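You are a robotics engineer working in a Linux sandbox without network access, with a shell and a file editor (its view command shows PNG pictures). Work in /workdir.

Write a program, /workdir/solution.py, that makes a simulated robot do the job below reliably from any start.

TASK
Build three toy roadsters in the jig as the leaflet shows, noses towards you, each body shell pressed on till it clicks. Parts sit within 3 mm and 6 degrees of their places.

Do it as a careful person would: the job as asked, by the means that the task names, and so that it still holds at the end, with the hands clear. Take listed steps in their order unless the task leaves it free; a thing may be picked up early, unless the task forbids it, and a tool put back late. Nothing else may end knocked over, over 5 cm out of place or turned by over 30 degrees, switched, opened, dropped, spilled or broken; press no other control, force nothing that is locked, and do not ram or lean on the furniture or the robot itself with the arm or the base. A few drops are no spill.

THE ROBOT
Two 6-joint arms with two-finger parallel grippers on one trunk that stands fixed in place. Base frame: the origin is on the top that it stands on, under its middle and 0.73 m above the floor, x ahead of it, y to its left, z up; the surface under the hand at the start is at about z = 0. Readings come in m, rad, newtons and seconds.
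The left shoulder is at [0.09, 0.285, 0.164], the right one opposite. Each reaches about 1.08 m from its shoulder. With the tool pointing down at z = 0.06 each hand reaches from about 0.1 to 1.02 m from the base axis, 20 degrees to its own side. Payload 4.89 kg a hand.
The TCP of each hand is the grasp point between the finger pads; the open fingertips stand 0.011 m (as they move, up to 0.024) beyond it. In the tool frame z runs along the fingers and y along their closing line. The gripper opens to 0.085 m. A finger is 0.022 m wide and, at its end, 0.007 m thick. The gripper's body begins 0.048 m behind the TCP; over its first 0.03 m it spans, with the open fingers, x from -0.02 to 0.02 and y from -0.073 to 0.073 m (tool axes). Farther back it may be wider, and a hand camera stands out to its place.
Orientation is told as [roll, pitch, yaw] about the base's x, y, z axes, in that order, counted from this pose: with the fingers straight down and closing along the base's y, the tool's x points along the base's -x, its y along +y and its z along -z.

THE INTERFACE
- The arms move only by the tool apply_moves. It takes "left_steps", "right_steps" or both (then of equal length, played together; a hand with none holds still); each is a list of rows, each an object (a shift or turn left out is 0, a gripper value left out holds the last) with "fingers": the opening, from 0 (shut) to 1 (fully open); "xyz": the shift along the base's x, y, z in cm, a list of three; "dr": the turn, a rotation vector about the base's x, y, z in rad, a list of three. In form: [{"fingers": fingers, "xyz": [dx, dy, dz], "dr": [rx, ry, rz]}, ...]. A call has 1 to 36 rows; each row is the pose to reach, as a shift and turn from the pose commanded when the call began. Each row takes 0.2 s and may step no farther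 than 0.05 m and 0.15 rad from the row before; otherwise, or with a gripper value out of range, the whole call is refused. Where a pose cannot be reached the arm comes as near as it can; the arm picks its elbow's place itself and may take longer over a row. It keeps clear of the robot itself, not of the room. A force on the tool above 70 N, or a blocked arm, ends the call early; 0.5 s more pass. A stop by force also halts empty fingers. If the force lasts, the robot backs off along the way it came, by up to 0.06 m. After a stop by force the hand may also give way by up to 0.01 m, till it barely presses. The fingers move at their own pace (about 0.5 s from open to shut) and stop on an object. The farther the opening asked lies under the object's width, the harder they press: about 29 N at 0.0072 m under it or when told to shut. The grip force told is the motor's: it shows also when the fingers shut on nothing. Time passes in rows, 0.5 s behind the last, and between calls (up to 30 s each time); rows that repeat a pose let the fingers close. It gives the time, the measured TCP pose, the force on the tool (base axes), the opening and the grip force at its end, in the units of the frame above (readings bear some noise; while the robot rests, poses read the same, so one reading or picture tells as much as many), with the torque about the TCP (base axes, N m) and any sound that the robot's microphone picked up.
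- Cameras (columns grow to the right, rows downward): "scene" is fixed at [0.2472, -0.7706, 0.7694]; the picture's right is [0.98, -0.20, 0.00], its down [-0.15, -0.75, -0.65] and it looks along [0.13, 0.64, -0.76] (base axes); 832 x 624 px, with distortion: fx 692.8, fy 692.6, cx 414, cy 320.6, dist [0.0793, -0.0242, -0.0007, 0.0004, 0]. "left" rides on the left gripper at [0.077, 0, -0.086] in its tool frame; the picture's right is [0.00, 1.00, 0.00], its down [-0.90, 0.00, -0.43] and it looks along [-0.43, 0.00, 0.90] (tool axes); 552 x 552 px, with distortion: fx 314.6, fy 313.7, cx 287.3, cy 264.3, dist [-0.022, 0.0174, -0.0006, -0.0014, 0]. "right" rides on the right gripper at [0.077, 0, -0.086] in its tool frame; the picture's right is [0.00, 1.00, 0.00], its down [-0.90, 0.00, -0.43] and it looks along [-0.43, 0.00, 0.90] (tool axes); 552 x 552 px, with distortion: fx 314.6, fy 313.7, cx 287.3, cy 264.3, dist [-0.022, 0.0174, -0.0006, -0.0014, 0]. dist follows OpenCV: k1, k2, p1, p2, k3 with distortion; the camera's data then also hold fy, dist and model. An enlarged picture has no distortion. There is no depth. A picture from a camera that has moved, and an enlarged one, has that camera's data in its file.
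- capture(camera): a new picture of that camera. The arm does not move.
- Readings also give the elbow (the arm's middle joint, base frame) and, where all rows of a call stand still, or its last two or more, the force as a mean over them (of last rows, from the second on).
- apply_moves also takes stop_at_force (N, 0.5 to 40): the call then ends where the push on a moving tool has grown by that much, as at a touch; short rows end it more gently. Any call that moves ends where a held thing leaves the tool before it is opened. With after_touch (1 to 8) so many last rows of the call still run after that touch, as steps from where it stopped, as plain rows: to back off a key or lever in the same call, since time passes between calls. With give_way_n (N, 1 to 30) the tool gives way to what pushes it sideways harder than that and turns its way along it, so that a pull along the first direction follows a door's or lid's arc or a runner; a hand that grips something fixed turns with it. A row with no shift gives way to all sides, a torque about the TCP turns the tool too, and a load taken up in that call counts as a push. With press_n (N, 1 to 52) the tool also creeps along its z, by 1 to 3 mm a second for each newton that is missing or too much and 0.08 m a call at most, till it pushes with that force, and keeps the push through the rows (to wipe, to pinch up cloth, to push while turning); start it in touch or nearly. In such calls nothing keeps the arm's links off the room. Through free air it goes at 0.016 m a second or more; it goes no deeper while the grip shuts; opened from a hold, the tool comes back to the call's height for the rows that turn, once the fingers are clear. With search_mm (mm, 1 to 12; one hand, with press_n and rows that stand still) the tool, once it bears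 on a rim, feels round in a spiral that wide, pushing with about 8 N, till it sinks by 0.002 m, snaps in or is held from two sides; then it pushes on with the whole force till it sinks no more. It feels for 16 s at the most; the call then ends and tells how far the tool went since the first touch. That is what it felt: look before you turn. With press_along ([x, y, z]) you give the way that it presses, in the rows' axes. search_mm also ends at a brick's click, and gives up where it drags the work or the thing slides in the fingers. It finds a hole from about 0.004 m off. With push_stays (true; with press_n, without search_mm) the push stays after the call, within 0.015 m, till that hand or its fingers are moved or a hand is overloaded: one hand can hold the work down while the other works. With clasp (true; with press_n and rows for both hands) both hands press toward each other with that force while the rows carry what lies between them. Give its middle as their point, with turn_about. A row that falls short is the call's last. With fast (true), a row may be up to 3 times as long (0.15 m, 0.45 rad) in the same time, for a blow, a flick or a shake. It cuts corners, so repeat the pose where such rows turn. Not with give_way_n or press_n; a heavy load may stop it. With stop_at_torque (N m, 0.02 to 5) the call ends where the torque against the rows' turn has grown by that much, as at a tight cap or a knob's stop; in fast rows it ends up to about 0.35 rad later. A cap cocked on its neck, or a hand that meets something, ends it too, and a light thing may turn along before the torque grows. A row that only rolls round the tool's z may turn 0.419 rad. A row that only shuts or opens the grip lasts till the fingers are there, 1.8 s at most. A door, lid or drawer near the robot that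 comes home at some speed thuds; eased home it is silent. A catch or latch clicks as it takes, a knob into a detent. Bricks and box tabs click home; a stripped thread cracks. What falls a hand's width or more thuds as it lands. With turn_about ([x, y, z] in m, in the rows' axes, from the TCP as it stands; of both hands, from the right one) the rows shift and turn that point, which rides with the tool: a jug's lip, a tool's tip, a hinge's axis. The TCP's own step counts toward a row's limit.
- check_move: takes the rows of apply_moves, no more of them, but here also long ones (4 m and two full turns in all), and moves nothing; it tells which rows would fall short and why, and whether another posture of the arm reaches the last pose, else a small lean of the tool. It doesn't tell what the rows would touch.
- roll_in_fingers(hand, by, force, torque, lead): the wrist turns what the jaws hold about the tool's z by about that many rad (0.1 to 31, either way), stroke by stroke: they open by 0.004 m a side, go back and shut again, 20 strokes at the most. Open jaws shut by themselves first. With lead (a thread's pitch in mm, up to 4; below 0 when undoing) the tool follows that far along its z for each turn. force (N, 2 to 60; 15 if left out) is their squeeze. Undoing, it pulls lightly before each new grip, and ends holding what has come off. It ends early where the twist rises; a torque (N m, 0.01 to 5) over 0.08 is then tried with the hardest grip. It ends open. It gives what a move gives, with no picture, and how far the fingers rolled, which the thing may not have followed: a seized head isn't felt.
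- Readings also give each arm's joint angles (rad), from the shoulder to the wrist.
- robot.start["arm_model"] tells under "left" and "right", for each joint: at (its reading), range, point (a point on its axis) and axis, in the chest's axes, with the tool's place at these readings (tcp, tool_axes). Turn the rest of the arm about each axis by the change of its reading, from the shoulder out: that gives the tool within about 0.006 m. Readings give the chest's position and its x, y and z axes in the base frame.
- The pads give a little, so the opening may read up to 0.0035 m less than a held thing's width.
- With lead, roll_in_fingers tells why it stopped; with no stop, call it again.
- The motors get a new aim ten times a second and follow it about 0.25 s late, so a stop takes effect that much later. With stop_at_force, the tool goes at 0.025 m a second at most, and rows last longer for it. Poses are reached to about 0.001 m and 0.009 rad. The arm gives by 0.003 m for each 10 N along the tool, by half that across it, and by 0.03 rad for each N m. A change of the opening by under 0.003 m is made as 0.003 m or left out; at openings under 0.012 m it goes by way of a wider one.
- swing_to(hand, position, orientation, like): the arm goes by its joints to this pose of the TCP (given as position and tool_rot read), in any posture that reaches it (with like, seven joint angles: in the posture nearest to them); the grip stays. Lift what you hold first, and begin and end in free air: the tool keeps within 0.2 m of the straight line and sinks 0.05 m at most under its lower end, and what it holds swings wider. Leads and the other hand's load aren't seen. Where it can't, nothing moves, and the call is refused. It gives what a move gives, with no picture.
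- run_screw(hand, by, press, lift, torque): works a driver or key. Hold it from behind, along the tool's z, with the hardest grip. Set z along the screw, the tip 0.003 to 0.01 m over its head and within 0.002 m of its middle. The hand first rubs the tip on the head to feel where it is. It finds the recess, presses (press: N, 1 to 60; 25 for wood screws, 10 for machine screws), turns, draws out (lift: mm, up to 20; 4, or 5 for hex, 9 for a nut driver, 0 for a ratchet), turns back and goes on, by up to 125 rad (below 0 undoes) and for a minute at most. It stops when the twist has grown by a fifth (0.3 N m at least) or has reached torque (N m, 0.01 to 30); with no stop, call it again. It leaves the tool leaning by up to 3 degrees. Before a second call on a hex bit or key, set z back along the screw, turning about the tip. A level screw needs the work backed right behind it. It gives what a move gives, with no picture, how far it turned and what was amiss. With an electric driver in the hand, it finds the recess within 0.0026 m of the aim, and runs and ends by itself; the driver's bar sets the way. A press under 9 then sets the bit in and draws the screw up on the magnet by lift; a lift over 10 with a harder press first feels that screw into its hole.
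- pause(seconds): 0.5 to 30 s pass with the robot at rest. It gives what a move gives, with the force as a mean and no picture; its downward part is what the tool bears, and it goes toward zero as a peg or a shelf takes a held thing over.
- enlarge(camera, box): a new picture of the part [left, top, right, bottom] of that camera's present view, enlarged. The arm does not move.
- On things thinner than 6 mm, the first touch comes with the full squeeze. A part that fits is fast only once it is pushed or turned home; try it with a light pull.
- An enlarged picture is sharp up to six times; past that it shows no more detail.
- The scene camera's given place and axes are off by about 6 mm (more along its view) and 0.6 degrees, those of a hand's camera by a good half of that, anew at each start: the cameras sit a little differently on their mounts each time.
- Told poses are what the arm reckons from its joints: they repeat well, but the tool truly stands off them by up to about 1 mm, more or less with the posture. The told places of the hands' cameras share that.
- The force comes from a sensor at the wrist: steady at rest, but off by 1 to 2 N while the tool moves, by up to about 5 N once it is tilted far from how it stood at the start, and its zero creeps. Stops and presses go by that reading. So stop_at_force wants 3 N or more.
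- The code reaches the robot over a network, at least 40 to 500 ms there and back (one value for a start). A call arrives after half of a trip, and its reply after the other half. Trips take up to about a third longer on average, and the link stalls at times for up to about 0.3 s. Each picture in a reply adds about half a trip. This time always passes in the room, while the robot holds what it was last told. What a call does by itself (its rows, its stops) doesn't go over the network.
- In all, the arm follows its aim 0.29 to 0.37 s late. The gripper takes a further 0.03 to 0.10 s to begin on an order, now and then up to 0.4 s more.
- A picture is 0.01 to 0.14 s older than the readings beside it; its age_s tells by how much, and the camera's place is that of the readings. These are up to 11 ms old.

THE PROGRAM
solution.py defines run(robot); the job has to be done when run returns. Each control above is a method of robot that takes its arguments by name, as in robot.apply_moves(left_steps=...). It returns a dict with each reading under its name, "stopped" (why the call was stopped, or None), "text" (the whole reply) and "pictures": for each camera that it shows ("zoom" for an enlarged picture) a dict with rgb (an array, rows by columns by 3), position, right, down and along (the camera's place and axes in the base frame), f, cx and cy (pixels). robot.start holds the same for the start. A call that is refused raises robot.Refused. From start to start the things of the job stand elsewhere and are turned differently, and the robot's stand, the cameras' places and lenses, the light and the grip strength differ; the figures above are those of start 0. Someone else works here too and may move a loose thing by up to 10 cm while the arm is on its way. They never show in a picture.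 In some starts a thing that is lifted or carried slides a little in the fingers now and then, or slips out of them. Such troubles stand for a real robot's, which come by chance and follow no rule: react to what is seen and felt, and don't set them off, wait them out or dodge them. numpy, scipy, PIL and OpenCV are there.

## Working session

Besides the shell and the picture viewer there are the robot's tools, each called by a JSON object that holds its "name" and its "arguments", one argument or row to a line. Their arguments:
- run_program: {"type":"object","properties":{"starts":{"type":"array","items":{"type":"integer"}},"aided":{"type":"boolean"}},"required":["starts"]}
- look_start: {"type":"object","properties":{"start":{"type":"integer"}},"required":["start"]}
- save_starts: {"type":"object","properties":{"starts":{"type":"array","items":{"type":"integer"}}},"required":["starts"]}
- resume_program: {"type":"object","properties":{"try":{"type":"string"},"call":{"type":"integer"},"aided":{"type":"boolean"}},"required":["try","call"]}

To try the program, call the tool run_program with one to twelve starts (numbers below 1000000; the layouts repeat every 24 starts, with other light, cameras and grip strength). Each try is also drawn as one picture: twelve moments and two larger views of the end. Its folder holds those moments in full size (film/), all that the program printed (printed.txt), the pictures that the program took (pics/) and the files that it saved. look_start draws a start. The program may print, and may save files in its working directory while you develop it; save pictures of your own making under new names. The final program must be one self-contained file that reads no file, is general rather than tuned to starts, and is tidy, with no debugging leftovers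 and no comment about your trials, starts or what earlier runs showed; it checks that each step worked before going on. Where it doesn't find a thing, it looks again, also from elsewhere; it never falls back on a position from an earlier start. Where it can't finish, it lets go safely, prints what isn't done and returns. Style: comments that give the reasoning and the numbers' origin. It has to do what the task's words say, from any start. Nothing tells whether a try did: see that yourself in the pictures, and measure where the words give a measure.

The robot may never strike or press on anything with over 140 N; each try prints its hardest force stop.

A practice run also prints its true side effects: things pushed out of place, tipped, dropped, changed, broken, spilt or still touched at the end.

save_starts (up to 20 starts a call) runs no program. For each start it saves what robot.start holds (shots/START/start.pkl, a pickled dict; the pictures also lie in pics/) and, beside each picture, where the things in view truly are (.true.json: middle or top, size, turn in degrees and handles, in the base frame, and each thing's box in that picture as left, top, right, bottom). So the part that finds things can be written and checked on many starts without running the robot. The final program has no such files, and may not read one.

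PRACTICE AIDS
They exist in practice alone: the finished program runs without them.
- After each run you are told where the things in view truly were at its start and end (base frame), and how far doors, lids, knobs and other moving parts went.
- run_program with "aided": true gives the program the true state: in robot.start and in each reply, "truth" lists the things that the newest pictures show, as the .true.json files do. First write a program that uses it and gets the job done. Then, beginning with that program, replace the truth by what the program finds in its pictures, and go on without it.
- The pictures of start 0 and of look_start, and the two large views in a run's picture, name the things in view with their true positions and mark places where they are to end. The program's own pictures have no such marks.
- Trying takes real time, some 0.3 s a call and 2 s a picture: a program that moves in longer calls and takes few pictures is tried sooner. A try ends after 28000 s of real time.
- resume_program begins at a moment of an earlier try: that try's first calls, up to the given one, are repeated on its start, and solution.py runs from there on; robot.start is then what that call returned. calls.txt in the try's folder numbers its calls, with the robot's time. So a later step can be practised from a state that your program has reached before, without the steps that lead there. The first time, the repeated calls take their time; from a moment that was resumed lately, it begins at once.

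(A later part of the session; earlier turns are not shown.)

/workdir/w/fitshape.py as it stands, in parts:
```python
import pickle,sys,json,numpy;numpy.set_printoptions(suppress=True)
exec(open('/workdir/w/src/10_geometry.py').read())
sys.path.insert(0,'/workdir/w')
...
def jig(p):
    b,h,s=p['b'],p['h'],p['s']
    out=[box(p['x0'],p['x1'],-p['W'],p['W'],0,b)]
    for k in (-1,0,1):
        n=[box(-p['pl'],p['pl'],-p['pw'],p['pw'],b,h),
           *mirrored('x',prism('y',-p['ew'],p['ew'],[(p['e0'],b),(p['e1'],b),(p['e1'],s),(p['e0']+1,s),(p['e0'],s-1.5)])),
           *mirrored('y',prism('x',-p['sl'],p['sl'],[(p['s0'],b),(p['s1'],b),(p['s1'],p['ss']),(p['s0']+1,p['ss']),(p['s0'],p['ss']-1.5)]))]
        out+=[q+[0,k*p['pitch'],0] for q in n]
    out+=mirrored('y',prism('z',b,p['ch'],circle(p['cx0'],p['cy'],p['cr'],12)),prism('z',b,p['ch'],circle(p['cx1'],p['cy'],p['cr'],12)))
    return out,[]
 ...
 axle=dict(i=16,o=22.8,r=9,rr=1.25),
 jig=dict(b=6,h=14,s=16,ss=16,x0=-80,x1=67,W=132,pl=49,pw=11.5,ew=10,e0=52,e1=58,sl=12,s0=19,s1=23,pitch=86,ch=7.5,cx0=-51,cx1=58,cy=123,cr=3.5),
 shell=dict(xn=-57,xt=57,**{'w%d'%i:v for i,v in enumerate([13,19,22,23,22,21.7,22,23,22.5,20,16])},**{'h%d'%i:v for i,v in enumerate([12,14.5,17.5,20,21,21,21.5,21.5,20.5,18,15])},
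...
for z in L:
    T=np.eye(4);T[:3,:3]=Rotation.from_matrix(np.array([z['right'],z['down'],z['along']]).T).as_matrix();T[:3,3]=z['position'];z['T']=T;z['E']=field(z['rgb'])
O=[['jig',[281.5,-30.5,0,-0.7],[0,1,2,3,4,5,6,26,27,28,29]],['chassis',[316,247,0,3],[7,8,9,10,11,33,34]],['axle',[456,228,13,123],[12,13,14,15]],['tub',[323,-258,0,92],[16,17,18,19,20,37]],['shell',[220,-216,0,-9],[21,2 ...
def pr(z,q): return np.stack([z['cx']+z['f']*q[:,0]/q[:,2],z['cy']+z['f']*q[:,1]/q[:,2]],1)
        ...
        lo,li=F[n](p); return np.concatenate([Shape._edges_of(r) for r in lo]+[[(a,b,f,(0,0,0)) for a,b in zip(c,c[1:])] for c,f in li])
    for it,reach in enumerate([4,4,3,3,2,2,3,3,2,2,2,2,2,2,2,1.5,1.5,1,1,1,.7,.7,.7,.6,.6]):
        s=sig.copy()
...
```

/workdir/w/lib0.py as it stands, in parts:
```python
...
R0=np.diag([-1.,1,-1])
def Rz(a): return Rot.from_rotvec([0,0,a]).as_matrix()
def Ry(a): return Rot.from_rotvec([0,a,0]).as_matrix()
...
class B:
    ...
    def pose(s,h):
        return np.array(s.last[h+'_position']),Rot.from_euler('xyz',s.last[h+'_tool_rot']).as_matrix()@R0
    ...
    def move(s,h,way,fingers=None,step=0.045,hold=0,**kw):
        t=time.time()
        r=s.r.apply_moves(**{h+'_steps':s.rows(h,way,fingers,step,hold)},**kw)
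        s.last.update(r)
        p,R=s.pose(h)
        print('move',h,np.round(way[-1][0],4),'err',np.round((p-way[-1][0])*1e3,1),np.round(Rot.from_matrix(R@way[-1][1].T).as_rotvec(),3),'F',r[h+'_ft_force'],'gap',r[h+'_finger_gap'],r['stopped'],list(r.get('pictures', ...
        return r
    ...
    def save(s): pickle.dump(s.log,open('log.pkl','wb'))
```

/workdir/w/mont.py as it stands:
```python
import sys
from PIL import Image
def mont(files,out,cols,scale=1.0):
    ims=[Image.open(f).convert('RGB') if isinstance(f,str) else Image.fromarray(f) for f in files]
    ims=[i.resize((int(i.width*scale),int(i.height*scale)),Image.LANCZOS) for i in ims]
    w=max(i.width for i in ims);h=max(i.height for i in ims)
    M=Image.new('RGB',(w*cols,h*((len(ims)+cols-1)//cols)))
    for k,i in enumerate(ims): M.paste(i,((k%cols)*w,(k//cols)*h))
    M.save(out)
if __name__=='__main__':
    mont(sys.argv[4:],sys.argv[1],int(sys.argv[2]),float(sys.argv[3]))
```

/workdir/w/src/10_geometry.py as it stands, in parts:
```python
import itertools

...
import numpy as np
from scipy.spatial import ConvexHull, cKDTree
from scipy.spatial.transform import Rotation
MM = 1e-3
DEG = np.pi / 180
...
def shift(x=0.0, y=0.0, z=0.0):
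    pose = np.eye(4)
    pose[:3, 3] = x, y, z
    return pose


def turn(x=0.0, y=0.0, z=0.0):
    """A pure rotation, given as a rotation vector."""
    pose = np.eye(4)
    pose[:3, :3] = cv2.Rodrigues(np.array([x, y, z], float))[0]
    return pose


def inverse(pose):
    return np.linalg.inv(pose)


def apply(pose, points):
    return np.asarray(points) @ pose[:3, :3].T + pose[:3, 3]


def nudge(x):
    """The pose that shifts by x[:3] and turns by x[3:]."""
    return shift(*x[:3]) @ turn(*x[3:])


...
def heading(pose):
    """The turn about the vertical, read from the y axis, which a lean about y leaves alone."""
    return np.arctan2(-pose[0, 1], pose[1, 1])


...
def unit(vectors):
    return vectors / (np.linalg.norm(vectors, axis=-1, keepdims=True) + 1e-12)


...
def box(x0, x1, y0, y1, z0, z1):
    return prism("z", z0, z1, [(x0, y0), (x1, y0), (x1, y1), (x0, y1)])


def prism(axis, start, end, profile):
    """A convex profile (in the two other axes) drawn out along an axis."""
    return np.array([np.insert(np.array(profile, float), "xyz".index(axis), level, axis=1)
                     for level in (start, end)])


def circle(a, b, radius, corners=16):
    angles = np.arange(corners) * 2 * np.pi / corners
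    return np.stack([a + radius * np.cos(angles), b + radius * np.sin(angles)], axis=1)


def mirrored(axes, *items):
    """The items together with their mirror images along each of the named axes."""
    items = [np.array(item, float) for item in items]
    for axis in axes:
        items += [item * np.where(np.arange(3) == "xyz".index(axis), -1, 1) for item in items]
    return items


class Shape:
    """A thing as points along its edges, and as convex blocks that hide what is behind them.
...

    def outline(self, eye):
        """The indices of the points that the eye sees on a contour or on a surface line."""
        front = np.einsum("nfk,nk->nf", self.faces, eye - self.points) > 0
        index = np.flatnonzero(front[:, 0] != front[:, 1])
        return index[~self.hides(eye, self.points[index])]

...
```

View /workdir/w/a.png

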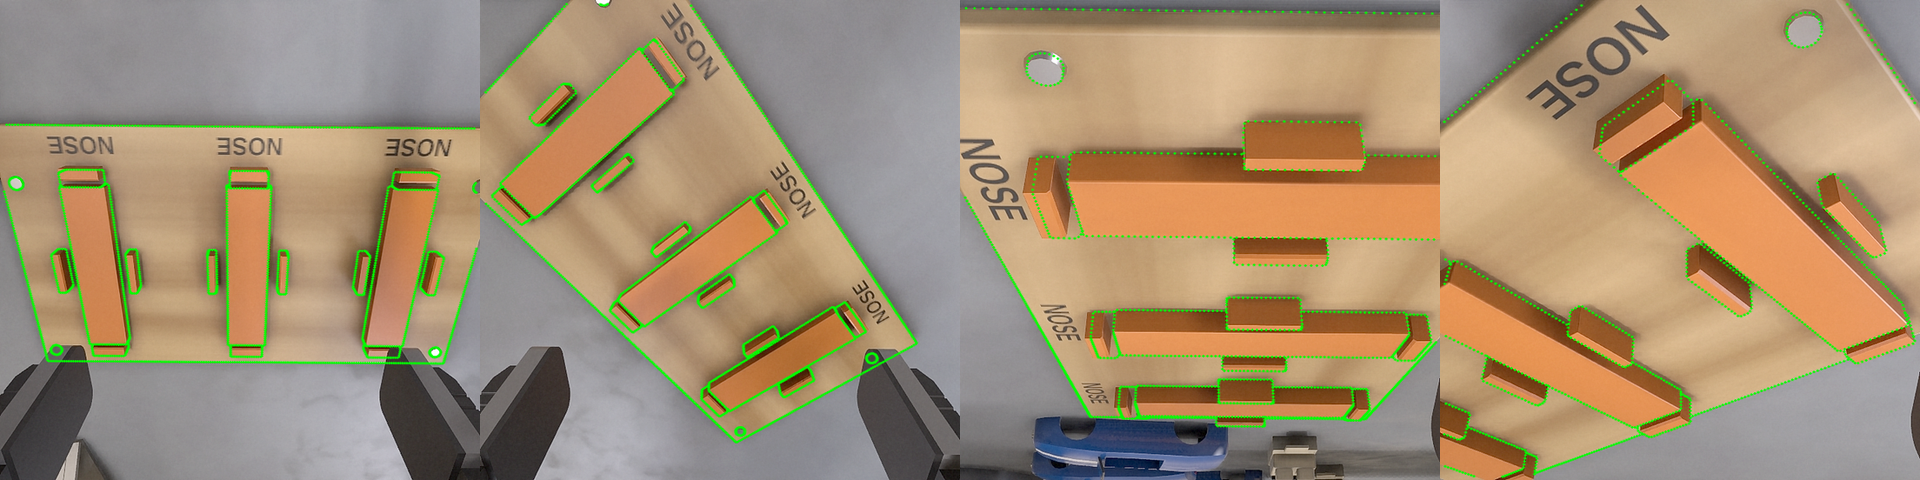

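```bash
cd /workdir; python3 - <<'E'
s=open('w/fitshape.py').read()
s=s.replace("""*mirrored('x',prism('y',-p['ew'],p['ew'],[(p['e0'],b),(p['e1'],b),(p['e1'],s),(p['e0']+1,s),(p['e0'],s-1.5)])),""","""*[prism('y',-p['ew'],p['ew'],[(g*e0,b),(g*e1,b),(g*e1,s),(g*(e0+1),s),(g*e0,s-1.2)]) for g,e0,e1 in ((1,p['e0'],p['e1']),(-1,p['f0'],p['f1']))],""")
s=s.replace("e0=52,e1=58,","e0=51.6,e1=57.4,f0=53.1,f1=59,").replace("pitch=86","pitch=88").replace("W=132,pl=49,","W=134,pl=49.8,").replace("cy=123","cy=126").replace("x1=67","x1=69").replace("[4,4,3,3,2,2,3,3,2,2,2,2,2,2,2,1.5,1.5,","[4,4,3,3,2,2,2,1,1,1,1,").replace("[281.5,-30.5,0,-0.7]","[281,-30,0,-0.15]").replace("T[:3,3]=z['position'];","T[:3,3]=z['position']+[0.0002,0.0013,0];").replace("tz0=8,","tz0=8.2,").replace("[.15]*3","[.3]*3")
open('w/fitshape.py','w').write(s)
E
python3 w/fitshape.py
cat w/lib0.py > solution.py; cat >> solution.py <<'E'
def run(robot):
    b=B(robot)
    def snap(h):
        r=robot.capture(camera=h); b.log.append(dict(h=h,truth=r['truth'],**r['pictures'][h]))
    p,_=b.pose('right'); b.move('right',[([p[0],p[1],0.36],R0),([0.3,-0.2,0.36],R0)]); snap('right')
    b.move('right',[([0.33,-0.3,0.3],Ry(0.35)@R0)]); snap('right')
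    b.move('right',[([0.3,-0.3,0.25],Ry(-0.4)@R0)]); snap('right')
    b.move('right',[([0.3,-0.1,0.2],Rz(-0.6)@Ry(-0.4)@R0)]); snap('right')
    b.move('right',[([0.2,-0.2,0.25],Rz(0.5)@R0),([0.08,-0.17,0.25],Rz(1.0)@R0),([-0.05,-0.2,0.25],Rz(1.5)@R0)]); snap('scene'); print(b.last['right_joint angles'])
    b.move('left',[([0.36,0.28,0.3],Ry(0.35)@R0)]); snap('left')
    b.move('left',[([0.36,0.0,0.3],Ry(0.35)@R0)]); snap('left')
    b.move('left',[([0.38,0.16,0.06],R0)])
    def mv(d,dr=(0,0,0),hold=0,**kw):
        r=robot.apply_moves(left_steps=[{'xyz':[x/10 for x in d],'dr':list(dr)}]*(1+hold),**kw); b.last.update(r); return r
    p0,_=b.pose('left'); c=np.zeros(3)
    for d in [(0,0,0),(0,0,0),(.3,0,0),(.3,0,0),(.3,0,0),(-.3,0,0),(-.3,0,0),(-.3,0,0),(0,.3,0),(0,.3,0),(0,-.3,0),(0,-.3,0),(2,0,0),(-2,0,0),(0,0,-10),(0,0,-10),(0,0,10),(0,0,10),(30,0,0),(-30,0,0),(-30,0,0),(30,0,0),(0,30,0),(0,-30,0)]:
        r=mv(d); c+=d
        print('S',d,np.round((b.pose('left')[0]-p0)*1e3-c,1),r['left_tool_rot'],r['clock'])
    for g in (0,0.028,0.036,0.046,0.06,0.07,0.085):
        b.move('left',[([0.38,0.16,0.032],R0)],fingers=g/0.085,hold=3)
        r=robot.apply_moves(left_steps=[{'xyz':[0,0,-0.1*k]} for k in range(1,30)],stop_at_force=5); b.last.update(r)
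        print('T',g,r['left_finger_gap'],r['left_position'],r['left_ft_force'],r['stopped'],r['clock'])
        r=mv((0,0,0));print('   ',r['left_position'],r['left_ft_force'])
        r=mv((0,0,15));print('   ',r['left_position'],r['left_ft_force'])
    b.save()
E
```

```text
[('jig', 0.069), ('chassis', 0.056), ('axle', 0.131), ('tub', 0.071), ('shell', 0.052)] [ 1.57  0.75  8.06 -0.16 -0.09 -0.37]
jig [281.21 -29.78  -0.37  -0.2 ] b=5.93 h=13.89 s=15.69 ss=15.75 x0=-79.25 x1=69.36 W=134.26 pl=49.85 pw=11.75 ew=10.01 e0=51.61 e1=57.42 f0=53.59 f1=59.55 sl=11.97 s0=18.46 s1=22.94 pitch=88.09 ch=7.00 cx0=-50.30 cx1=59.90 cy=126.18 cr=3.81
   view offsets rms [0.24 0.1  0.3 ]
chassis [316.92 247.26  -0.06   3.31] L=50.85 W=14.70 t=2.74 ax=33.09 g=1.76 w=6.00 rh=10.77 rw=12.92 nx=43.21 nw=8.81 sl=21.85 si=14.76 so=17.95 sh=9.69 ph=13.58 px=44.49 pr=3.40 b0=52.31 b1=50.60 bw=6.62 bh=4.82
   view offsets rms [0.14 0.11 0.08]
axle [455.6  227.69  12.9  123.07] i=16.16 o=22.72 r=8.81 rr=1.07
   view offsets rms [0.08 0.12 0.07]
tub [ 322.8  -257.79   -0.23   91.75] L=26.45 W=14.04 h=7.92 t0=24.57 t1=38.60 tw=7.00 tz0=8.14 tz1=9.59 u0=-14.93 u1=16.50 uw=13.53 uh=17.60 d0=-13.51 d1=-9.80 dw=12.82 dh=19.76 s0=12.44 s1=16.34 sy0=1.36 sy1=12.05 sh=25.48
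   view offsets rms [0.09 0.11 0.17]
shell [ 220.4  -215.91   -0.53   -8.81] xn=-56.85 xt=56.40 w0=15.06 w1=18.87 w2=22.11 w3=22.65 w4=21.81 w5=21.40 w6=21.87 w7=22.61 w8=22.37 w9=20.21 w10=17.35 h0=13.83 h1=15.72 h2=17.86 h3=19.56 h4=20.48 h5=20.41 h6=20.90 h7=21.54 h8=20.55 h9=18.53 h10=16.01 k0=1.01 z1=0.44 k2=0.97 z2=0.73 k3=0.91 z3=0.93 z4=1.00 sw=3.05 sz=0.14 c0=-15.00 c1=18.58 cw=14.97 cz0=19.99 cz1=20.53 cz2=20.98 ax=33.01 ar=10.54 ay=22.66 az=2.13 g0=-19.17 g1=-15.95 gz0=20.13 gz1=28.27 gt=0.77 gw=15.81
   view offsets rms [0.13 0.2  0.09]
```

{"name": "run_program", "arguments": {
  "starts": [9],
  "aided": true
}}

```text
start 9: the program ran to its end; ended at 109 s after 67 calls; force stops 0; side effects: none; picture: runs/006_start9/film.png
truly, at the start (base frame, m): roadster chassis middle [0.203, 0.246, 0.007], turned -66.0 degrees; wheel axle middle [0.501, 0.365, 0.013], turned 0.0 degrees; wheel axle middle [0.501, 0.333, 0.013], turned 0.0 degrees; seat tub middle [0.346, -0.124, 0.013], turned 15.0 degrees; roadster chassis middle [0.258, 0.331, 0.007], turned -97.0 degrees; wheel axle middle [0.501, 0.301, 0.013], turned 0.0 degrees; wheel axle middle [0.501, 0.269, 0.013], turned 0.0 degrees; seat tub middle [0.345, -0.236, 0.013], turned -11.0 degrees; roadster chassis middle [0.362, 0.429, 0.007], turned -90.0 degrees; wheel axle middle [0.501, 0.237, 0.013], turned 0.0 degrees; wheel axle middle [0.501, 0.205, 0.013], turned 0.0 degrees; seat tub middle [0.328, -0.389, 0.013], turned -102.0 degrees; body shell middle [0.212, -0.104, 0.015], turned -92.0 degrees; body shell middle [0.218, -0.17, 0.015], turned -87.0 degrees; body shell middle [0.214, -0.276, 0.015], turned -101.0 degrees; roadster leaflet middle [0.562,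 -0.208, 0.133], turned -108.0 degrees
truly, at the end (base frame, m): roadster chassis middle [0.203, 0.246, 0.007], turned -66.0 degrees; wheel axle middle [0.501, 0.365, 0.013], turned 0.0 degrees; wheel axle middle [0.501, 0.333, 0.013], turned 0.0 degrees; seat tub middle [0.346, -0.124, 0.013], turned 15.0 degrees; roadster chassis middle [0.258, 0.331, 0.007], turned -97.0 degrees; wheel axle middle [0.501, 0.301, 0.013], turned 0.0 degrees; wheel axle middle [0.501, 0.269, 0.013], turned 0.0 degrees; seat tub middle [0.345, -0.236, 0.013], turned -11.0 degrees; roadster chassis middle [0.362, 0.429, 0.007], turned -90.0 degrees; wheel axle middle [0.501, 0.237, 0.013], turned 0.0 degrees; seat tub middle [0.328, -0.389, 0.013], turned -102.0 degrees; body shell middle [0.212, -0.104, 0.015], turned -92.0 degrees; body shell middle [0.218, -0.17, 0.015], turned -87.0 degrees; body shell middle [0.214, -0.276, 0.015], turned -101.0 degrees; axle rack middle [0.501, 0.285, 0.004], turned -90.0 degrees; roadster leaflet middle [0.562, -0.208, 0.133], turned -108.0 degrees
 0.028 0.0282 [0.3803, 0.1597, 0.0238] [0.5, 0.1, 0.5] stopped in row 10 (left hand): the force on the tool changed by as much as was asked; the commanded pose now lies on the row's line, as far along as the tool got 64.7
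    [0.3804, 0.1597, 0.0238] [0.4, -0.2, 0.5]
    [0.3803, 0.1596, 0.0388] [-0.2, -0.4, 0.2]
move left [0.38  0.16  0.032] err [-0.3  0.6  0. ] [ 0.007 -0.003 -0.002] F [-0.1, 0.0, 0.4] gap 0.0358 None [] t 68.7 1.7
T 0.036 0.0358 [0.3802, 0.1606, 0.0233] [-0.6, 0.4, 1.6] stopped in row 12 (left hand): the force on the tool changed by as much as was asked; the commanded pose now lies on the row's line, as far along as the tool got 72.0
    [0.3802, 0.1605, 0.0233] [-0.5, 0.3, 0.8]
    [0.3799, 0.1607, 0.0379] [-0.4, 0.2, 0.2]
move left [0.38  0.16  0.032] err [ 0.  -0.4 -0.3] [-0.003  0.005 -0.002] F [-0.2, -0.2, -0.2] gap 0.0461 None [] t 76.1 1.6
T 0.046 0.0461 [0.3803, 0.1596, 0.0218] [-0.2, -0.1, 1.0] stopped in row 13 (left hand): the force on the tool changed by as much as was asked; the commanded pose now lies on the row's line, as far along as the tool got 79.5
    [0.3803, 0.1596, 0.0219] [0.4, 0.1, 0.9]
    [0.38, 0.1594, 0.0371] [0.4, 0.1, -0.3]
move left [0.38  0.16  0.032] err [-0.1  0.4 -0.5] [0.005 0.007 0.007] F [0.1, -0.2, 0.3] gap 0.0602 None [] t 83.7 1.4
T 0.06 0.0602 [0.38, 0.1602, 0.019] [-0.5, 0.2, 0.9] stopped in row 16 (left hand): the force on the tool changed by as much as was asked; the commanded pose now lies on the row's line, as far along as the tool got 87.8
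    [0.38, 0.1602, 0.0191] [-0.2, 0.0, 0.8]
    [0.3796, 0.1603, 0.0344] [-0.1, 0.0, -0.9]
move left [0.38  0.16  0.032] err [0.5 0.4 0. ] [ 0.004 -0.004 -0.002] F [0.1, 0.0, 0.3] gap 0.0701 None [] t 92.0 1.3
T 0.07 0.0701 [0.3802, 0.1602, 0.0162] [-0.1, 0.4, 1.3] stopped in row 19 (left hand): the force on the tool changed by as much as was asked; the commanded pose now lies on the row's line, as far along as the tool got 96.6
    [0.3802, 0.1602, 0.0163] [0.3, 0.3, 0.8]
    [0.3801, 0.1602, 0.0315] [0.0, -0.4, -1.0]
move left [0.38  0.16  0.032] err [ 0.4  0.3 -0.6] [-0.007  0.004  0.007] F [0.1, -0.2, -0.1] gap 0.0848 None [] t 100.7 1.5
T 0.085 0.0851 [0.3799, 0.1599, 0.0112] [-0.5, -0.5, 0.9] stopped in row 24 (left hand): the force on the tool changed by as much as was asked; the commanded pose now lies on the row's line, as far along as the tool got 106.3
    [0.3799, 0.1599, 0.0112] [-0.2, -0.6, 1.0]
    [0.38, 0.1601, 0.0256] [0.4, 0.1, -0.6]
```

```bash
cd /workdir; R=$(ls -d runs/* | tail -1); head -40 $R/printed.txt | cut -c1-200 ; P=$R/pics; python3 w/mont.py w/a.png 4 0.58 $(ls $P/*.png | tail -7)
```

```text
move right [ 0.3  -0.2   0.36] err [-1.   0.3 -0.5] [ 0.005 -0.004 -0.002] F [0.0, 0.2, 0.0] gap 0.0851 None [] t 2.3 2.4
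move right [ 0.33 -0.3   0.3 ] err [ 0.8 -0.3 -0.1] [-0.     0.004  0.006] F [-0.7, 0.8, -0.9] gap 0.0851 None [] t 4.5 1.8
move right [ 0.3  -0.3   0.25] err [0.6 0.4 0.7] [-0.002 -0.001 -0.001] F [0.7, -0.7, 0.3] gap 0.0851 None [] t 7.3 2.1
move right [ 0.3 -0.1  0.2] err [-0.2 -0.7 -0.3] [ 0.002  0.003 -0.006] F [-0.2, -1.2, 0.7] gap 0.0851 None [] t 10.6 2.6
move right [-0.05 -0.2   0.25] err [-0.9  0.8  0.1] [ 0.001 -0.    -0.002] F [0.8, -0.5, 0.4] gap 0.0851 None [] t 16.4 5.1
[1.463, -0.733, 0.0, 2.272, 1.541, 1.571, -0.037]
move left [0.36 0.28 0.3 ] err [0.1 0.3 0.1] [ 0.005 -0.001  0.002] F [0.8, 0.6, 0.0] gap 0.0851 None [] t 18.7 2.0
move left [0.36 0.   0.3 ] err [-0.1 -0.9 -0.4] [0.005 0.001 0.002] F [0.3, 0.4, 0.6] gap 0.0851 None [] t 21.5 2.6
move left [0.38 0.16 0.06] err [0.  1.  0.3] [-0.006  0.003 -0.002] F [0.3, 0.1, 0.2] gap 0.0851 None [] t 24.3 2.7
S (0, 0, 0) [ 0.1 -0.1  0. ] [-0.006, 0.002, -0.002] 25.5
S (0, 0, 0) [ 0.1 -0.1  0. ] [-0.006, 0.002, -0.002] 26.7
S (0.3, 0, 0) [-0.2 -0.2  0. ] [-0.006, 0.002, -0.002] 27.9
S (0.3, 0, 0) [-0.5 -0.1  0. ] [-0.006, 0.002, -0.002] 29.1
S (0.3, 0, 0) [0.2 0.1 0.1] [-0.006, 0.002, -0.002] 30.2
S (-0.3, 0, 0) [0.5 0.  0.1] [-0.006, 0.002, -0.002] 31.4
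S (-0.3, 0, 0) [-0.2 -0.1 -0.2] [-0.006, 0.002, -0.002] 32.5
S (-0.3, 0, 0) [ 0.2 -0.1 -0.2] [-0.006, 0.002, -0.002] 33.6
S (0, 0.3, 0) [ 0.2 -0.4 -0.2] [-0.006, 0.002, -0.002] 34.8
S (0, 0.3, 0) [ 0.2 -0.7 -0.2] [-0.006, 0.002, -0.002] 35.9
S (0, -0.3, 0) [ 0.2 -0.3 -0.2] [-0.006, 0.002, -0.002] 37.1
S (0, -0.3, 0) [ 0.2 -0.1 -0.2] [-0.006, 0.002, -0.002] 38.3
S (2, 0, 0) [ 0.3 -0.7 -0.1] [-0.006, 0.002, -0.002] 39.5
S (-2, 0, 0) [ 0.  -0.1 -0.2] [-0.006, 0.002, -0.002] 40.8
S (0, 0, -10) [ 0.1 -0.1 -0.1] [-0.006, 0.002, -0.002] 42.0
S (0, 0, -10) [ 0.4 -0.4 -0.1] [-0.006, 0.002, -0.002] 43.2
S (0, 0, 10) [-0.2  0.1  0.4] [-0.006, 0.002, -0.002] 44.5
S (0, 0, 10) [-0.3  0.1 -0.2] [-0.006, 0.0, -0.002] 45.7
S (30, 0, 0) [ 0.3 -0.2 -0.1] [-0.006, 0.004, -0.002] 46.9
S (-30, 0, 0) [ 0.4  0.1 -0.3] [-0.005, -0.002, -0.002] 48.0
S (-30, 0, 0) [ 0.5 -0.2 -0.4] [-0.005, -0.002, -0.004] 49.1
S (30, 0, 0) [ 0.5 -0.5  0.4] [-0.005, 0.004, -0.002] 50.3
S (0, 30, 0) [-0.1 -0.3  0. ] [-0.007, 0.002, -0.002] 51.5
S (0, -30, 0) [ 0.5 -0.7  0.3] [-0.002, 0.002, -0.002] 52.6
move left [0.38  0.16  0.032] err [-0.5  0.4 -0.6] [-0.002 -0.005 -0.002] F [-0.1, -0.8, 0.7] gap 0.0 None [] t 54.6 1.7
T 0 0.0 [0.3797, 0.1603, 0.0243] [0.3, -0.2, 0.5] stopped in row 11 (left hand): the force on the tool changed by as much as was asked; the commanded pose now lies on the row's line, as far along as t
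    [0.3797, 0.1603, 0.0243] [-0.2, -0.5, 0.7]
    [0.3794, 0.1605, 0.0389] [-0.2, 0.0, -0.5]
move left [0.38  0.16  0.032] err [ 0.2 -0.1 -0.1] [-0.004  0.003 -0.002] F [-0.1, 0.1, -0.3] gap 0.0282 None [] t 61.7 1.5
T 0.028 0.0282 [0.3803, 0.1597, 0.0238] [0.5, 0.1, 0.5] stopped in row 10 (left hand): the force on the tool changed by as much as was asked; the commanded pose now lies on the row's line, as far alon
    [0.3804, 0.1597, 0.0238] [0.4, -0.2, 0.5]
```

View /workdir/w/a.png

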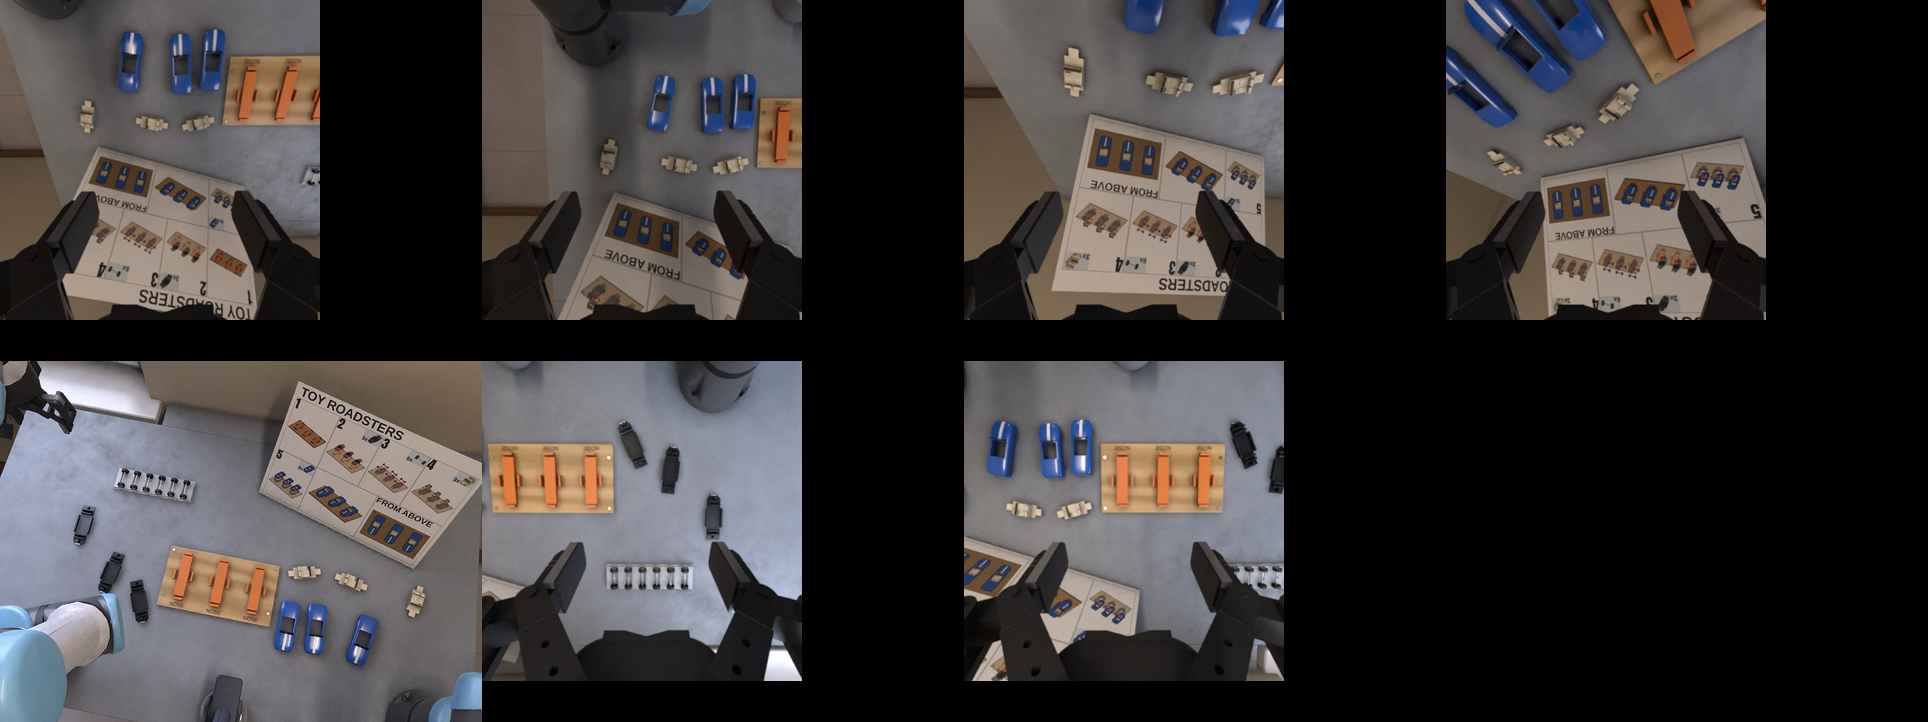

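```bash
cd /workdir; cat > w/src/20_models.py <<'E'


# ---------------------------------------------------------------- the things of the job
# Sizes are in mm, measured on the things. Each frame has x from nose to tail, z up, and its origin
# under the middle (for the axle: in the middle of its rod, which lies along y).

NEST_PITCH = 88     # from one nest of the jig to the next
BOARD_TOP = 6       # the jig's board
NEST_TOP = 14       # the pedestal that a chassis lies on
FLOOR = 2.8         # the chassis's floor, on which axles and tub lie
AXLE_X = 33         # the axle slots, either side of the middle
WHEEL_RADIUS = 9
ROD_RADIUS = 1.2
RACK_FLOOR = 4      # the bottom of the grooves in the axle rack


def jig_shape():
    def stop(inner, outer):
        lead_in = np.sign(inner)
        return [(inner, BOARD_TOP), (outer, BOARD_TOP), (outer, 15.8), (inner + lead_in, 15.8),
                (inner, 14.5)]

    nest = [box(-49.9, 49.9, -11.8, 11.8, BOARD_TOP, NEST_TOP),
            prism("y", -10, 10, stop(51.6, 57.5)), prism("y", -10, 10, stop(-53.6, -59.5)),
            *mirrored("y", prism("x", -12, 12, stop(18.5, 23)))]
    screws = [prism("z", BOARD_TOP, 7, circle(x, 126.2, 3.8, 12)) for x in (-50.3, 59.9)]
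    return Shape([box(-79.3, 69.4, -134.3, 134.3, 0, BOARD_TOP), *mirrored("y", *screws),
                  *[block + [0, k * NEST_PITCH, 0] for k in (-1, 0, 1) for block in nest]],
                 spacing=2.5)


def chassis_shape():
    plate = [(50.9, -14.7), (50.9, 14.7), (-43.2, 14.7), (-50.9, 8.8), (-50.9, -8.8), (-43.2, -14.7)]
    rib = [(1.8, FLOOR), (6, FLOOR), (6, 9.8), (5.2, 10.8), (3.4, 10.8), (1.8, 8.8)]
    ribs = [prism("y", -12.9, 12.9, [(AXLE_X + side * x, z) for x, z in rib]) for side in (-1, 1)]
    post = prism("z", FLOOR, 13.6, circle(44.5, 0, 3.4, 12))
    sill = box(-21.9, 21.9, 14.8, 18, 0, 9.7)
    bumper = box(-52.3, -50.4, -6.6, 6.6, FLOOR, 4.8)
    return Shape([prism("z", 0, FLOOR, plate), *mirrored("x", *ribs, post), *mirrored("y", sill),
                  bumper])


def axle_shape():
    wheel = prism("y", 16.2, 22.7, circle(0, 0, 8.85, 20))
    return Shape([*mirrored("y", wheel), prism("y", -16.2, 16.2, circle(0, 0, ROD_RADIUS, 8))])


def tub_shape():
    tab = box(24.6, 38.6, -7, 7, 8, 9.6)
    backrest = box(12.4, 16.3, 1.4, 12.1, 17.6, 25.5)
    dashboard = box(-13.5, -9.8, -12.8, 12.8, 17.6, 19.8)
    return Shape([box(-26.5, 26.5, -14, 14, 0, 7.9), box(-14, 16.5, -13.5, 13.5, 7.9, 17.6),
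                  *mirrored("x", tab), *mirrored("y", backrest), dashboard])


def shell_shape():
    stations = np.array([  # x, half width, height
        (-56.9, 15.1, 13.8), (-53, 18.9, 15.7), (-45, 22.1, 17.9), (-33, 22.7, 19.6),
        (-18, 21.8, 20.5), (0, 21.4, 20.5), (18, 21.9, 20.9), (33, 22.6, 21.5), (46, 22.4, 20.6),
        (55, 20.2, 18.5), (56.4, 17.4, 16)])
    half = [(1.01, 0), (1, 0.44), (0.97, 0.73), (0.91, 0.93), (0.45, 0.995)]
    section = half + [(0, 1)] + [(-y, z) for y, z in reversed(half)]
    body = np.array([[(x, w * y, h * z) for y, z in section] for x, w, h in stations])
    screen = prism("y", -15.8, 15.8, [(-19.9, 20.1), (-18.4, 20.1), (-15.2, 28.3), (-16.7, 28.3)])
    stripe = [(x, 3.05, np.interp(x, stations[:, 0], stations[:, 2]) + 0.1)
              for x in (-56.9, -53, -45, -33, -21)]
    cockpit = [(-15, 15, 20), (18.6, 15, 20.5), (18.6, 0, 21)]
    arch = [(x, 22.7, z) for x, z in circle(AXLE_X, 2.1, 10.5)[:9]]
    lines = [(line, (0, 0, 1)) for line in mirrored("y", stripe, cockpit)]
    lines += [(line, (0, np.sign(line[0, 1]), 0)) for line in mirrored("xy", arch)]
    return Shape([body, screen], lines, skin=0.5)


def leaflet_shape():
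    """An A3 card that leans back on a prop; the origin is the middle of its front edge."""
    return Shape([prism("y", -210, 210, [(0, 0), (193, 0), (137, 264)])], spacing=8)


def stand_shape():
    """The foot and the post that stand between the two arms, with a little to spare."""
    return Shape([prism("z", 0, 60, circle(0, 0, 60, 12)), box(-90, 75, -35, 35, 0, 100),
                  box(-120, 30, -30, 30, 0, 700)], spacing=50)


def pedestal_shape():
    """The column that an arm turns on."""
    return Shape([prism("z", 0, 25, circle(0, 0, 78)), prism("z", 0, 230, circle(0, 0, 64))],
                 spacing=50)


def tip_reach(gap):
    """How far the fingertips stand beyond the TCP; measured by touching the table at these gaps."""
    return np.interp(gap / MM, (0, 28, 36, 46, 60, 70, 85), (24.3, 23.8, 23.3, 21.8, 19, 16.2, 11.2)) * MM


@functools.cache
def hand_shape(gap_mm):
    """Pads, finger links and palm in the tool frame, at an opening in whole mm."""
    y, tip = gap_mm / 2, tip_reach(gap_mm * MM) / MM
    pad = box(-11, 11, y, y + 7.5, tip - 38, tip)
    bracket = prism("x", -9, 9, [(y + 7, tip - 12), (y + 12, tip - 18), (y + 16, tip - 38),
                                 (y + 7, tip - 38)])
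    links = prism("x", -20, 20, [(y + 2, tip - 38), (y + 18, tip - 38), (y + 34, tip - 58),
                                 (max(y + 30, 66), -80), (2, -80), (2, -52)])
    return Shape(mirrored("y", pad, bracket, links), spacing=4, skin=-0.8)


class Thing:
    """A shape at a pose in the base frame; a part of a roadster also has its kind."""

    def __init__(self, shape, pose, kind=None):
        self.shape, self.pose, self.kind = shape, pose, kind

    @property
    def middle(self):
        return apply(self.pose, self.shape.middle)

    @property
    def corners(self):
        return apply(self.pose, self.shape.corners)

    def at(self, pose):
        return Thing(self.shape, pose, self.kind)

    def distance(self, points):
        return self.shape.distance(apply(inverse(self.pose), points))

    def hides(self, eye, points):
        back = inverse(self.pose)
        return self.shape.hides(apply(back, eye), apply(back, points))


class Kind:
    """A kind of part, and how it is gripped (across y) and put in. Lengths are given in mm."""

    def __init__(self, name, shape, width, tips, entry):
        self.name, self.shape = name, shape
        self.width = width * MM     # between the gripped faces
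        self.tips = tips * MM       # the height on the part that the fingertips reach down to
        self.entry = entry * MM     # from this far above its seat, it still touches nothing

    def at(self, pose):
        return Thing(self.shape, pose, self)


JIG, LEAFLET = jig_shape(), leaflet_shape()
# The tips stay over 1 mm clear of what stands beside the part: the jig's side stops (chassis), the
# ridges of the rack (axle), the chassis's sills (tub).
CHASSIS = Kind("chassis", chassis_shape(), width=36, tips=3.2, entry=5)
AXLE = Kind("axle", axle_shape(), width=45.5, tips=-4.5, entry=11)
TUB = Kind("seat tub", tub_shape(), width=27, tips=9, entry=11)
SHELL = Kind("body shell", shell_shape(), width=43, tips=4, entry=29)
E
cat > w/src/30_vision.py <<'E'


# ---------------------------------------------------------------- seeing
# Things are found by their edges, not by their shade: glare can make the black chassis as bright
# as the table, and shadow can make the tub as dark.

EDGE_FLOOR = 1.5    # grey levels per pixel; a camera's grain stays below this after smoothing


def edge_field(image, blur):
    """Per pixel, the squared colour gradient as a vector at twice its angle.

    Doubling the angle makes dark-to-light and light-to-dark alike, so an edge's strength across a
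    given normal is a dot product with `doubled(normal)`.
    """
    image = cv2.GaussianBlur(image, (0, 0), blur)
    gx, gy = (cv2.Sobel(image, -1, dx, 1 - dx, scale=1 / 8) for dx in (1, 0))
    return np.dstack([(gx * gx - gy * gy).mean(2), (2 * gx * gy).mean(2)])


def doubled(normals):
    x, y = normals.T
    return np.stack([x * x - y * y, 2 * x * y], axis=1).astype(np.float32)


def sample(image, pixels):
    return cv2.remap(image, pixels.astype(np.float32), None, cv2.INTER_LINEAR)


class View:
    """An enlarged (so undistorted) picture from a hand's camera, and where it was taken from."""

    def __init__(self, picture, hand, mount):
        self.rgb = picture["rgb"]
        self.f, self.centre = picture["f"], np.array([picture["cx"], picture["cy"]], np.float32)
        self.hand = hand
        self.camera = hand.pose @ mount
        self.eye = self.camera[:3, 3]
        # The square root lifts the faint edges within dark parts.
        self.image = np.sqrt(self.rgb.astype(np.float32) * 255)
        self.field = edge_field(self.image, 0.9)

    def pixels(self, seen):
        """Where points that are given in the camera's frame appear."""
        return self.centre + self.f * seen[..., :2] / np.maximum(seen[..., 2:], 0.01)

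    def project(self, points):
        return self.pixels(apply(inverse(self.camera), points))

    def normals(self, points, tangents):
        along = unit(self.project(points + 1e-4 * tangents) - self.project(points))
        return along[:, ::-1] * [1, -1]

    def scale(self, point):
        """Pixels per metre at that point."""
        return self.f / max((point - self.eye) @ self.camera[:3, 2], 0.05)

    def shows(self, points, screens=()):
        """Which points are within the picture and behind neither the hand nor any of the screens."""
        pixels = self.project(points)
        shown = ((pixels > 3) & (pixels < np.array(self.rgb.shape[1::-1]) - 4)).all(1)
        for screen in (self.hand, *screens):
            shown[shown] = ~screen.hides(self.eye, points[shown])
        return shown

    def outline(self, things, screens=()):
        """Points, tangents and weights of the contours of the things that should be in sight."""
        found = []
        for thing in things:
            shape = thing.shape
            index = shape.outline(apply(inverse(thing.pose), self.eye))
            others = [other for other in (*things, *screens) if other is not thing]
            index = index[self.shows(apply(thing.pose, shape.points[index]), others)]
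            found.append((apply(thing.pose, shape.points[index]),
                          shape.tangents[index] @ thing.pose[:3, :3].T, shape.weights[index]))
        return [np.concatenate(column) for column in zip(*found)]

    def nearest_edges(self, points, tangents, reach):
        """For each contour point: its normal, and the offset (px) and strength of an edge along it."""
        normals = self.normals(points, tangents)
        span = max(3, int(reach * self.scale(points.mean(0))))
        steps = np.arange(-span, span + 1)
        across = sample(self.field, self.project(points)[:, None] + steps[:, None] * normals[:, None])
        profile = np.sqrt(np.maximum(np.einsum("nsk,nk->ns", across, doubled(normals)), 0))
        before, here, after = profile[:, :-2], profile[:, 1:-1], profile[:, 2:]
        peaks = np.where((here > before) & (here >= after) & (here > EDGE_FLOOR), here, 0)
        best = np.arange(len(points)), (peaks * np.exp(-1.5 * (steps[1:-1] / span) ** 2)).argmax(1)
        vertex = 0.5 * (before - after)[best] / np.minimum((before - 2 * here + after)[best], -1e-6)
        return normals, steps[1:-1][best[1]] + np.clip(vertex, -1, 1), peaks[best]

    def support(self, things, screens=()):
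        """The share of the things' contours that lies on an edge of the picture, within 0.5 mm."""
        points, tangents, weights = self.outline(things, screens)
        if weights.sum() < 20:
            return 0.0
        _, offsets, strengths = self.nearest_edges(points, tangents, 0.7 * MM)
        near = np.abs(offsets) < max(1.0, 0.5 * MM * self.scale(points.mean(0)))
        return np.average(near * np.minimum(strengths / (2 * EDGE_FLOOR), 1), weights=weights)

    def coarse_field(self, point, step):
        """An edge field in which all edges count alike and are about a step wide, and its zoom."""
        size = self.image.shape[1]
        zoom = round(size * min(1.0, 2.5 / (step * self.scale(point)))) / size
        small = cv2.resize(self.image, None, fx=zoom, fy=zoom, interpolation=cv2.INTER_AREA)
        field = edge_field(small, 0.7)
        field /= np.linalg.norm(field, axis=2, keepdims=True) + (3 * EDGE_FLOOR) ** 2
        return cv2.GaussianBlur(field, (0, 0), 0.7), zoom


def spread(x, y, z, roll, pitch, yaw):
    """How far a pose may be off, in mm and degrees."""
    return np.array([x * MM, y * MM, z * MM, roll * DEG, pitch * DEG, yaw * DEG])


def align(views, things, frame, doubt, reaches, screens=()):
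    """The rigid motion that lays the things' contours on the edges in the views.

    `doubt` is the motion's expected size along and about the axes of `frame`. Edges are sought
    within each of the `reaches` (mm) in turn; far ones count less, so clutter does not pull.
    """
    x = np.zeros(6)

    def motion(x):
        return frame @ nudge(x) @ inverse(frame)

    for reach in reaches:
        moved = [thing.at(motion(x) @ thing.pose) for thing in things]
        probes = [motion(x + 1e-5 * axis) @ inverse(motion(x)) for axis in np.eye(6)]
        hessian, gradient = np.diag(doubt ** -2.0), -x / doubt ** 2
        for view in views:
            points, tangents, weights = view.outline(moved, screens)
            if len(points) < 10:
                continue
            normals, offsets, strengths = view.nearest_edges(points, tangents, reach * MM)
            pixels = view.project(points)
            slopes = np.stack([((view.project(apply(probe, points)) - pixels) * normals).sum(1) / 1e-5
                               for probe in probes], axis=1)
            noise = max(0.6, 0.4 * reach * MM * view.scale(points.mean(0)))
            weights = weights * np.minimum(strengths / (4 * EDGE_FLOOR), 1) / (noise ** 2 + offsets ** 2)
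            # Neighbouring points err alike: about six of them are worth one measurement.
            hessian += slopes.T @ (slopes * weights[:, None]) / 6
            gradient += slopes.T @ (weights * offsets) / 6
        x += np.linalg.solve(hessian, gradient)
    return motion(x)


def sweep(view, shape, poses, shifts, step, screens=()):
    """How well the shape matches at each of the poses (rows), moved by each shift (columns)."""
    field, zoom = view.coarse_field(poses[0][:3, 3], step)
    moves = (shifts @ view.camera[:3, :3]).astype(np.float32)[:, None]
    scores = np.zeros((len(poses), len(shifts)))
    for row, pose in zip(scores, poses):
        index = shape.outline(apply(inverse(pose), view.eye), at_most=160)
        for screen in screens:
            index = index[~screen.hides(view.eye, apply(pose, shape.points[index]))]
        if len(index) < 10:
            continue
        points = apply(pose, shape.points[index])
        normals = view.normals(points, shape.tangents[index] @ pose[:3, :3].T)
        pixels = view.pixels(apply(inverse(view.camera), points).astype(np.float32) + moves)
        weights = shape.weights[index, None] / shape.weights[index].sum()
        met = sample(field, (pixels + 0.5) * zoom - 0.5)
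        row[:] = met.reshape(len(shifts), -1) @ (doubled(normals) * weights).astype(np.float32).ravel()
    return scores


def grid(half_x, half_y, step):
    """Level shifts that cover a rectangle."""
    xs, ys = (np.arange(-round(half / step), round(half / step) + 1) * step for half in (half_x, half_y))
    return np.array([(x, y, 0.0) for x in xs for y in ys])


def turned(pose, angle):
    """The pose, turned about the vertical through its origin."""
    return shift(*pose[:3, 3]) @ turn(z=angle) @ shift(*-pose[:3, 3]) @ pose


def best_matches(view, shape, poses, shifts, step, count=1, screens=()):
    """The (score, pose) of the best few matches of a sweep that are not the same match again."""
    scores = sweep(view, shape, poses, shifts, step, screens)
    matches = []
    for flat in np.argsort(-scores, axis=None)[:60 * count]:
        row, column = np.unravel_index(flat, scores.shape)
        pose = shift(*shifts[column]) @ poses[row]
        if all(np.linalg.norm(apply(pose - other, shape.corners), axis=1).max() > 3 * step
               for _, other in matches):
            matches.append((scores[row, column], pose))
            if len(matches) == count:
                break
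    return matches
E
python3 - <<'E'
s=open('/workdir/w/src/10_geometry.py').read()
s=s.replace("import itertools","import functools\nimport itertools").replace("ConvexHull, cKDTree","ConvexHull").replace("from scipy.spatial import","from scipy.optimize import least_squares\nfrom scipy.spatial import",1)
s=s.replace("def outline(self, eye):","def outline(self, eye, at_most=5000):").replace("        return index[~self.hides","        index = index[::len(index) // at_most + 1]\n        return index[~self.hides")
open('/workdir/w/src/10_geometry.py','w').write(s)
E
cat > w/t1.py <<'E'
import pickle,sys,time,glob
for f in sorted(glob.glob('/workdir/w/src/[123]*.py')): exec(open(f).read())
sys.path.insert(0,'/workdir/w'); from mont import mont
np.set_printoptions(suppress=True,precision=3)
MOUNT=shift(.077,0,-.086)@turn(y=-25.5*DEG)@turn(z=np.pi/2)
def mk(z,gap=85):
    z=dict(z)
    if 'dist' in z:
        K=np.array([[z['f'],0,z['cx']],[0,z['fy'],z['cy']],[0,0,1]]);K2=K.copy();K2[1,1]=z['f'];z['rgb']=cv2.undistort(z['rgb'],K,z['dist'],None,K2)
    T=np.eye(4);T[:3,:3]=Rotation.from_matrix(np.array([z['right'],z['down'],z['along']]).T).as_matrix();T[:3,3]=z['position']
    return View(z,Thing(hand_shape(gap),T@inverse(MOUNT)),MOUNT)
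def draw(v,things,im=None,col=(0,255,0),allp=False):
    if im is None: im=v.image.astype(np.uint8)
    for t in things:
        pts=apply(t.pose,t.shape.points if allp else t.shape.points[t.shape.outline(apply(inverse(t.pose),v.eye))])
        for u in v.project(pts):
            if abs(u).max()<2000: cv2.circle(im,tuple((u*16).astype(int)),12,col,-1,cv2.LINE_AA,4)
    return im
def scan(v,kind,rest,screens):
    out=[]
    field,zoom=v.coarse_field(v.eye*[1,1,0],3*MM)
    busy=cv2.GaussianBlur(np.linalg.norm(field,axis=2),(0,0),12*MM*v.scale(v.eye*[1,1,0])*zoom)
    for c in grid(.3,.6,.12)+[.33,0,0]:
        sh=grid(.06,.06,3*MM); sh=sh[v.shows(sh+c+[0,0,.01],screens)]
        if not len(sh): continue
        sh=sh[sample(busy,(v.project(sh+c+[0,0,.01])*zoom)[None])[0]>.1]
        if not len(sh): continue
        out+=best_matches(v,kind.shape,[shift(*c)@turn(z=a*DEG)@rest for a in range(0,180 if kind is AXLE else 360,6)],sh,3*MM,6 if kind is AXLE else 3)
    return sorted(out,key=lambda m:-m[0])
if __name__=='__main__':
    L=pickle.load(open('runs/006_start9/log.pkl','rb'))
    leaf=Thing(LEAFLET,shift(.562,-.208)@turn(z=-18*DEG)@shift(-.0965))
    fixed=[Thing(Shape([prism("z", 0, 60, circle(0, 0, 60, 12)), box(-90, 75, -35, 35, 0, 100),box(-120, 30, -30, 30, 0, 700)],spacing=6),np.eye(4))]+[Thing(Shape([prism("z", 0, 25, circle(0, 0, 78)), prism("z", 0, 230, circle(0, 0, 64))],spacing=6),shift(.06,s*.42)) for s in (1,-1)]
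    ims=[]
    for i,kinds in ((1,(TUB,SHELL)),(5,(CHASSIS,AXLE)),(0,())):
        v=mk(L[i]); im=draw(v,[leaf,v.hand]+fixed,col=(255,0,0))
        for k in kinds:
            t=time.time(); ms=scan(v,k,shift(z=.013*(k is AXLE)),[leaf]+fixed); print(k.name,time.time()-t)
            for sc,p in ms[:9]:
                th=k.at(p); th.pose=align([v],[th],p,spread(4,4,5,.5,.5,5),(3,3,2,1.5))@p; su=v.support([th])
                print('  %.2f %.2f'%(sc,su),th.pose[:3,3],round(heading(th.pose)/DEG))
                if su>.6: draw(v,[th],im)
        ims.append(im)
    for s in (7,10,3):
        v=mk(pickle.load(open(f'shots/{s}/start.pkl','rb'))['pictures']['scene']); ims.append(draw(v,fixed,col=(255,0,0))[72:,:552])
    mont(ims,'w/a.png',3)
E
python3 w/t1.py
```

```text
seat tub 3.4975874423980713
  0.45 0.73 [ 0.332 -0.389  0.005] -12
  0.41 0.63 [ 0.333 -0.39   0.001] 168
  0.38 0.75 [ 0.349 -0.234  0.002] 80
  0.35 0.63 [ 0.35  -0.12  -0.001] 106
  0.33 0.69 [ 0.349 -0.234 -0.   ] -100
  0.31 0.58 [ 0.35  -0.118 -0.002] -75
  0.30 0.41 [ 0.218 -0.276  0.007] -13
  0.28 0.47 [ 0.221 -0.277  0.005] 173
  0.27 0.42 [ 0.213 -0.099  0.002] 0
body shell 4.581907510757446
  0.61 0.89 [ 0.216 -0.276  0.   ] -11
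  0.56 0.81 [ 0.213 -0.102  0.002] -1
  0.50 0.66 [ 0.216 -0.276 -0.002] 169
  0.48 0.82 [ 0.22  -0.168  0.003] 4
  0.48 0.50 [ 0.216 -0.274 -0.   ] -7
  0.48 0.82 [ 0.22  -0.168  0.003] 3
  0.21 0.36 [ 0.255 -0.046 -0.003] -179
  0.20 0.00 [ 0.441 -0.063  0.   ] 36
  0.20 0.00 [ 0.429 -0.072  0.   ] 36
chassis 4.124967098236084
  0.46 0.44 [ 0.203  0.245 -0.004] 24
  0.44 0.36 [0.207 0.246 0.003] -156
  0.42 0.45 [ 0.26   0.328 -0.001] -6
  0.41 0.56 [ 0.361  0.429 -0.009] -179
  0.39 0.60 [ 0.361  0.429 -0.009] 1
  0.39 0.39 [0.2   0.243 0.003] -156
  0.38 0.43 [ 0.26   0.328 -0.   ] 174
  0.35 0.42 [ 0.252  0.329 -0.004] -7
  0.28 0.30 [ 0.361  0.421 -0.003] -7
axle 2.6610987186431885
  0.53 0.77 [0.499 0.3   0.01 ] 90
  0.53 0.77 [0.499 0.3   0.01 ] 90
  0.52 0.79 [0.498 0.268 0.011] 89
  0.49 0.66 [0.499 0.363 0.01 ] 89
  0.48 0.79 [0.499 0.236 0.011] 90
  0.46 0.81 [0.499 0.204 0.011] 90
  0.44 0.69 [0.499 0.331 0.01 ] 90
  0.33 0.55 [0.498 0.232 0.012] 77
  0.33 0.55 [0.497 0.368 0.012] 103
```

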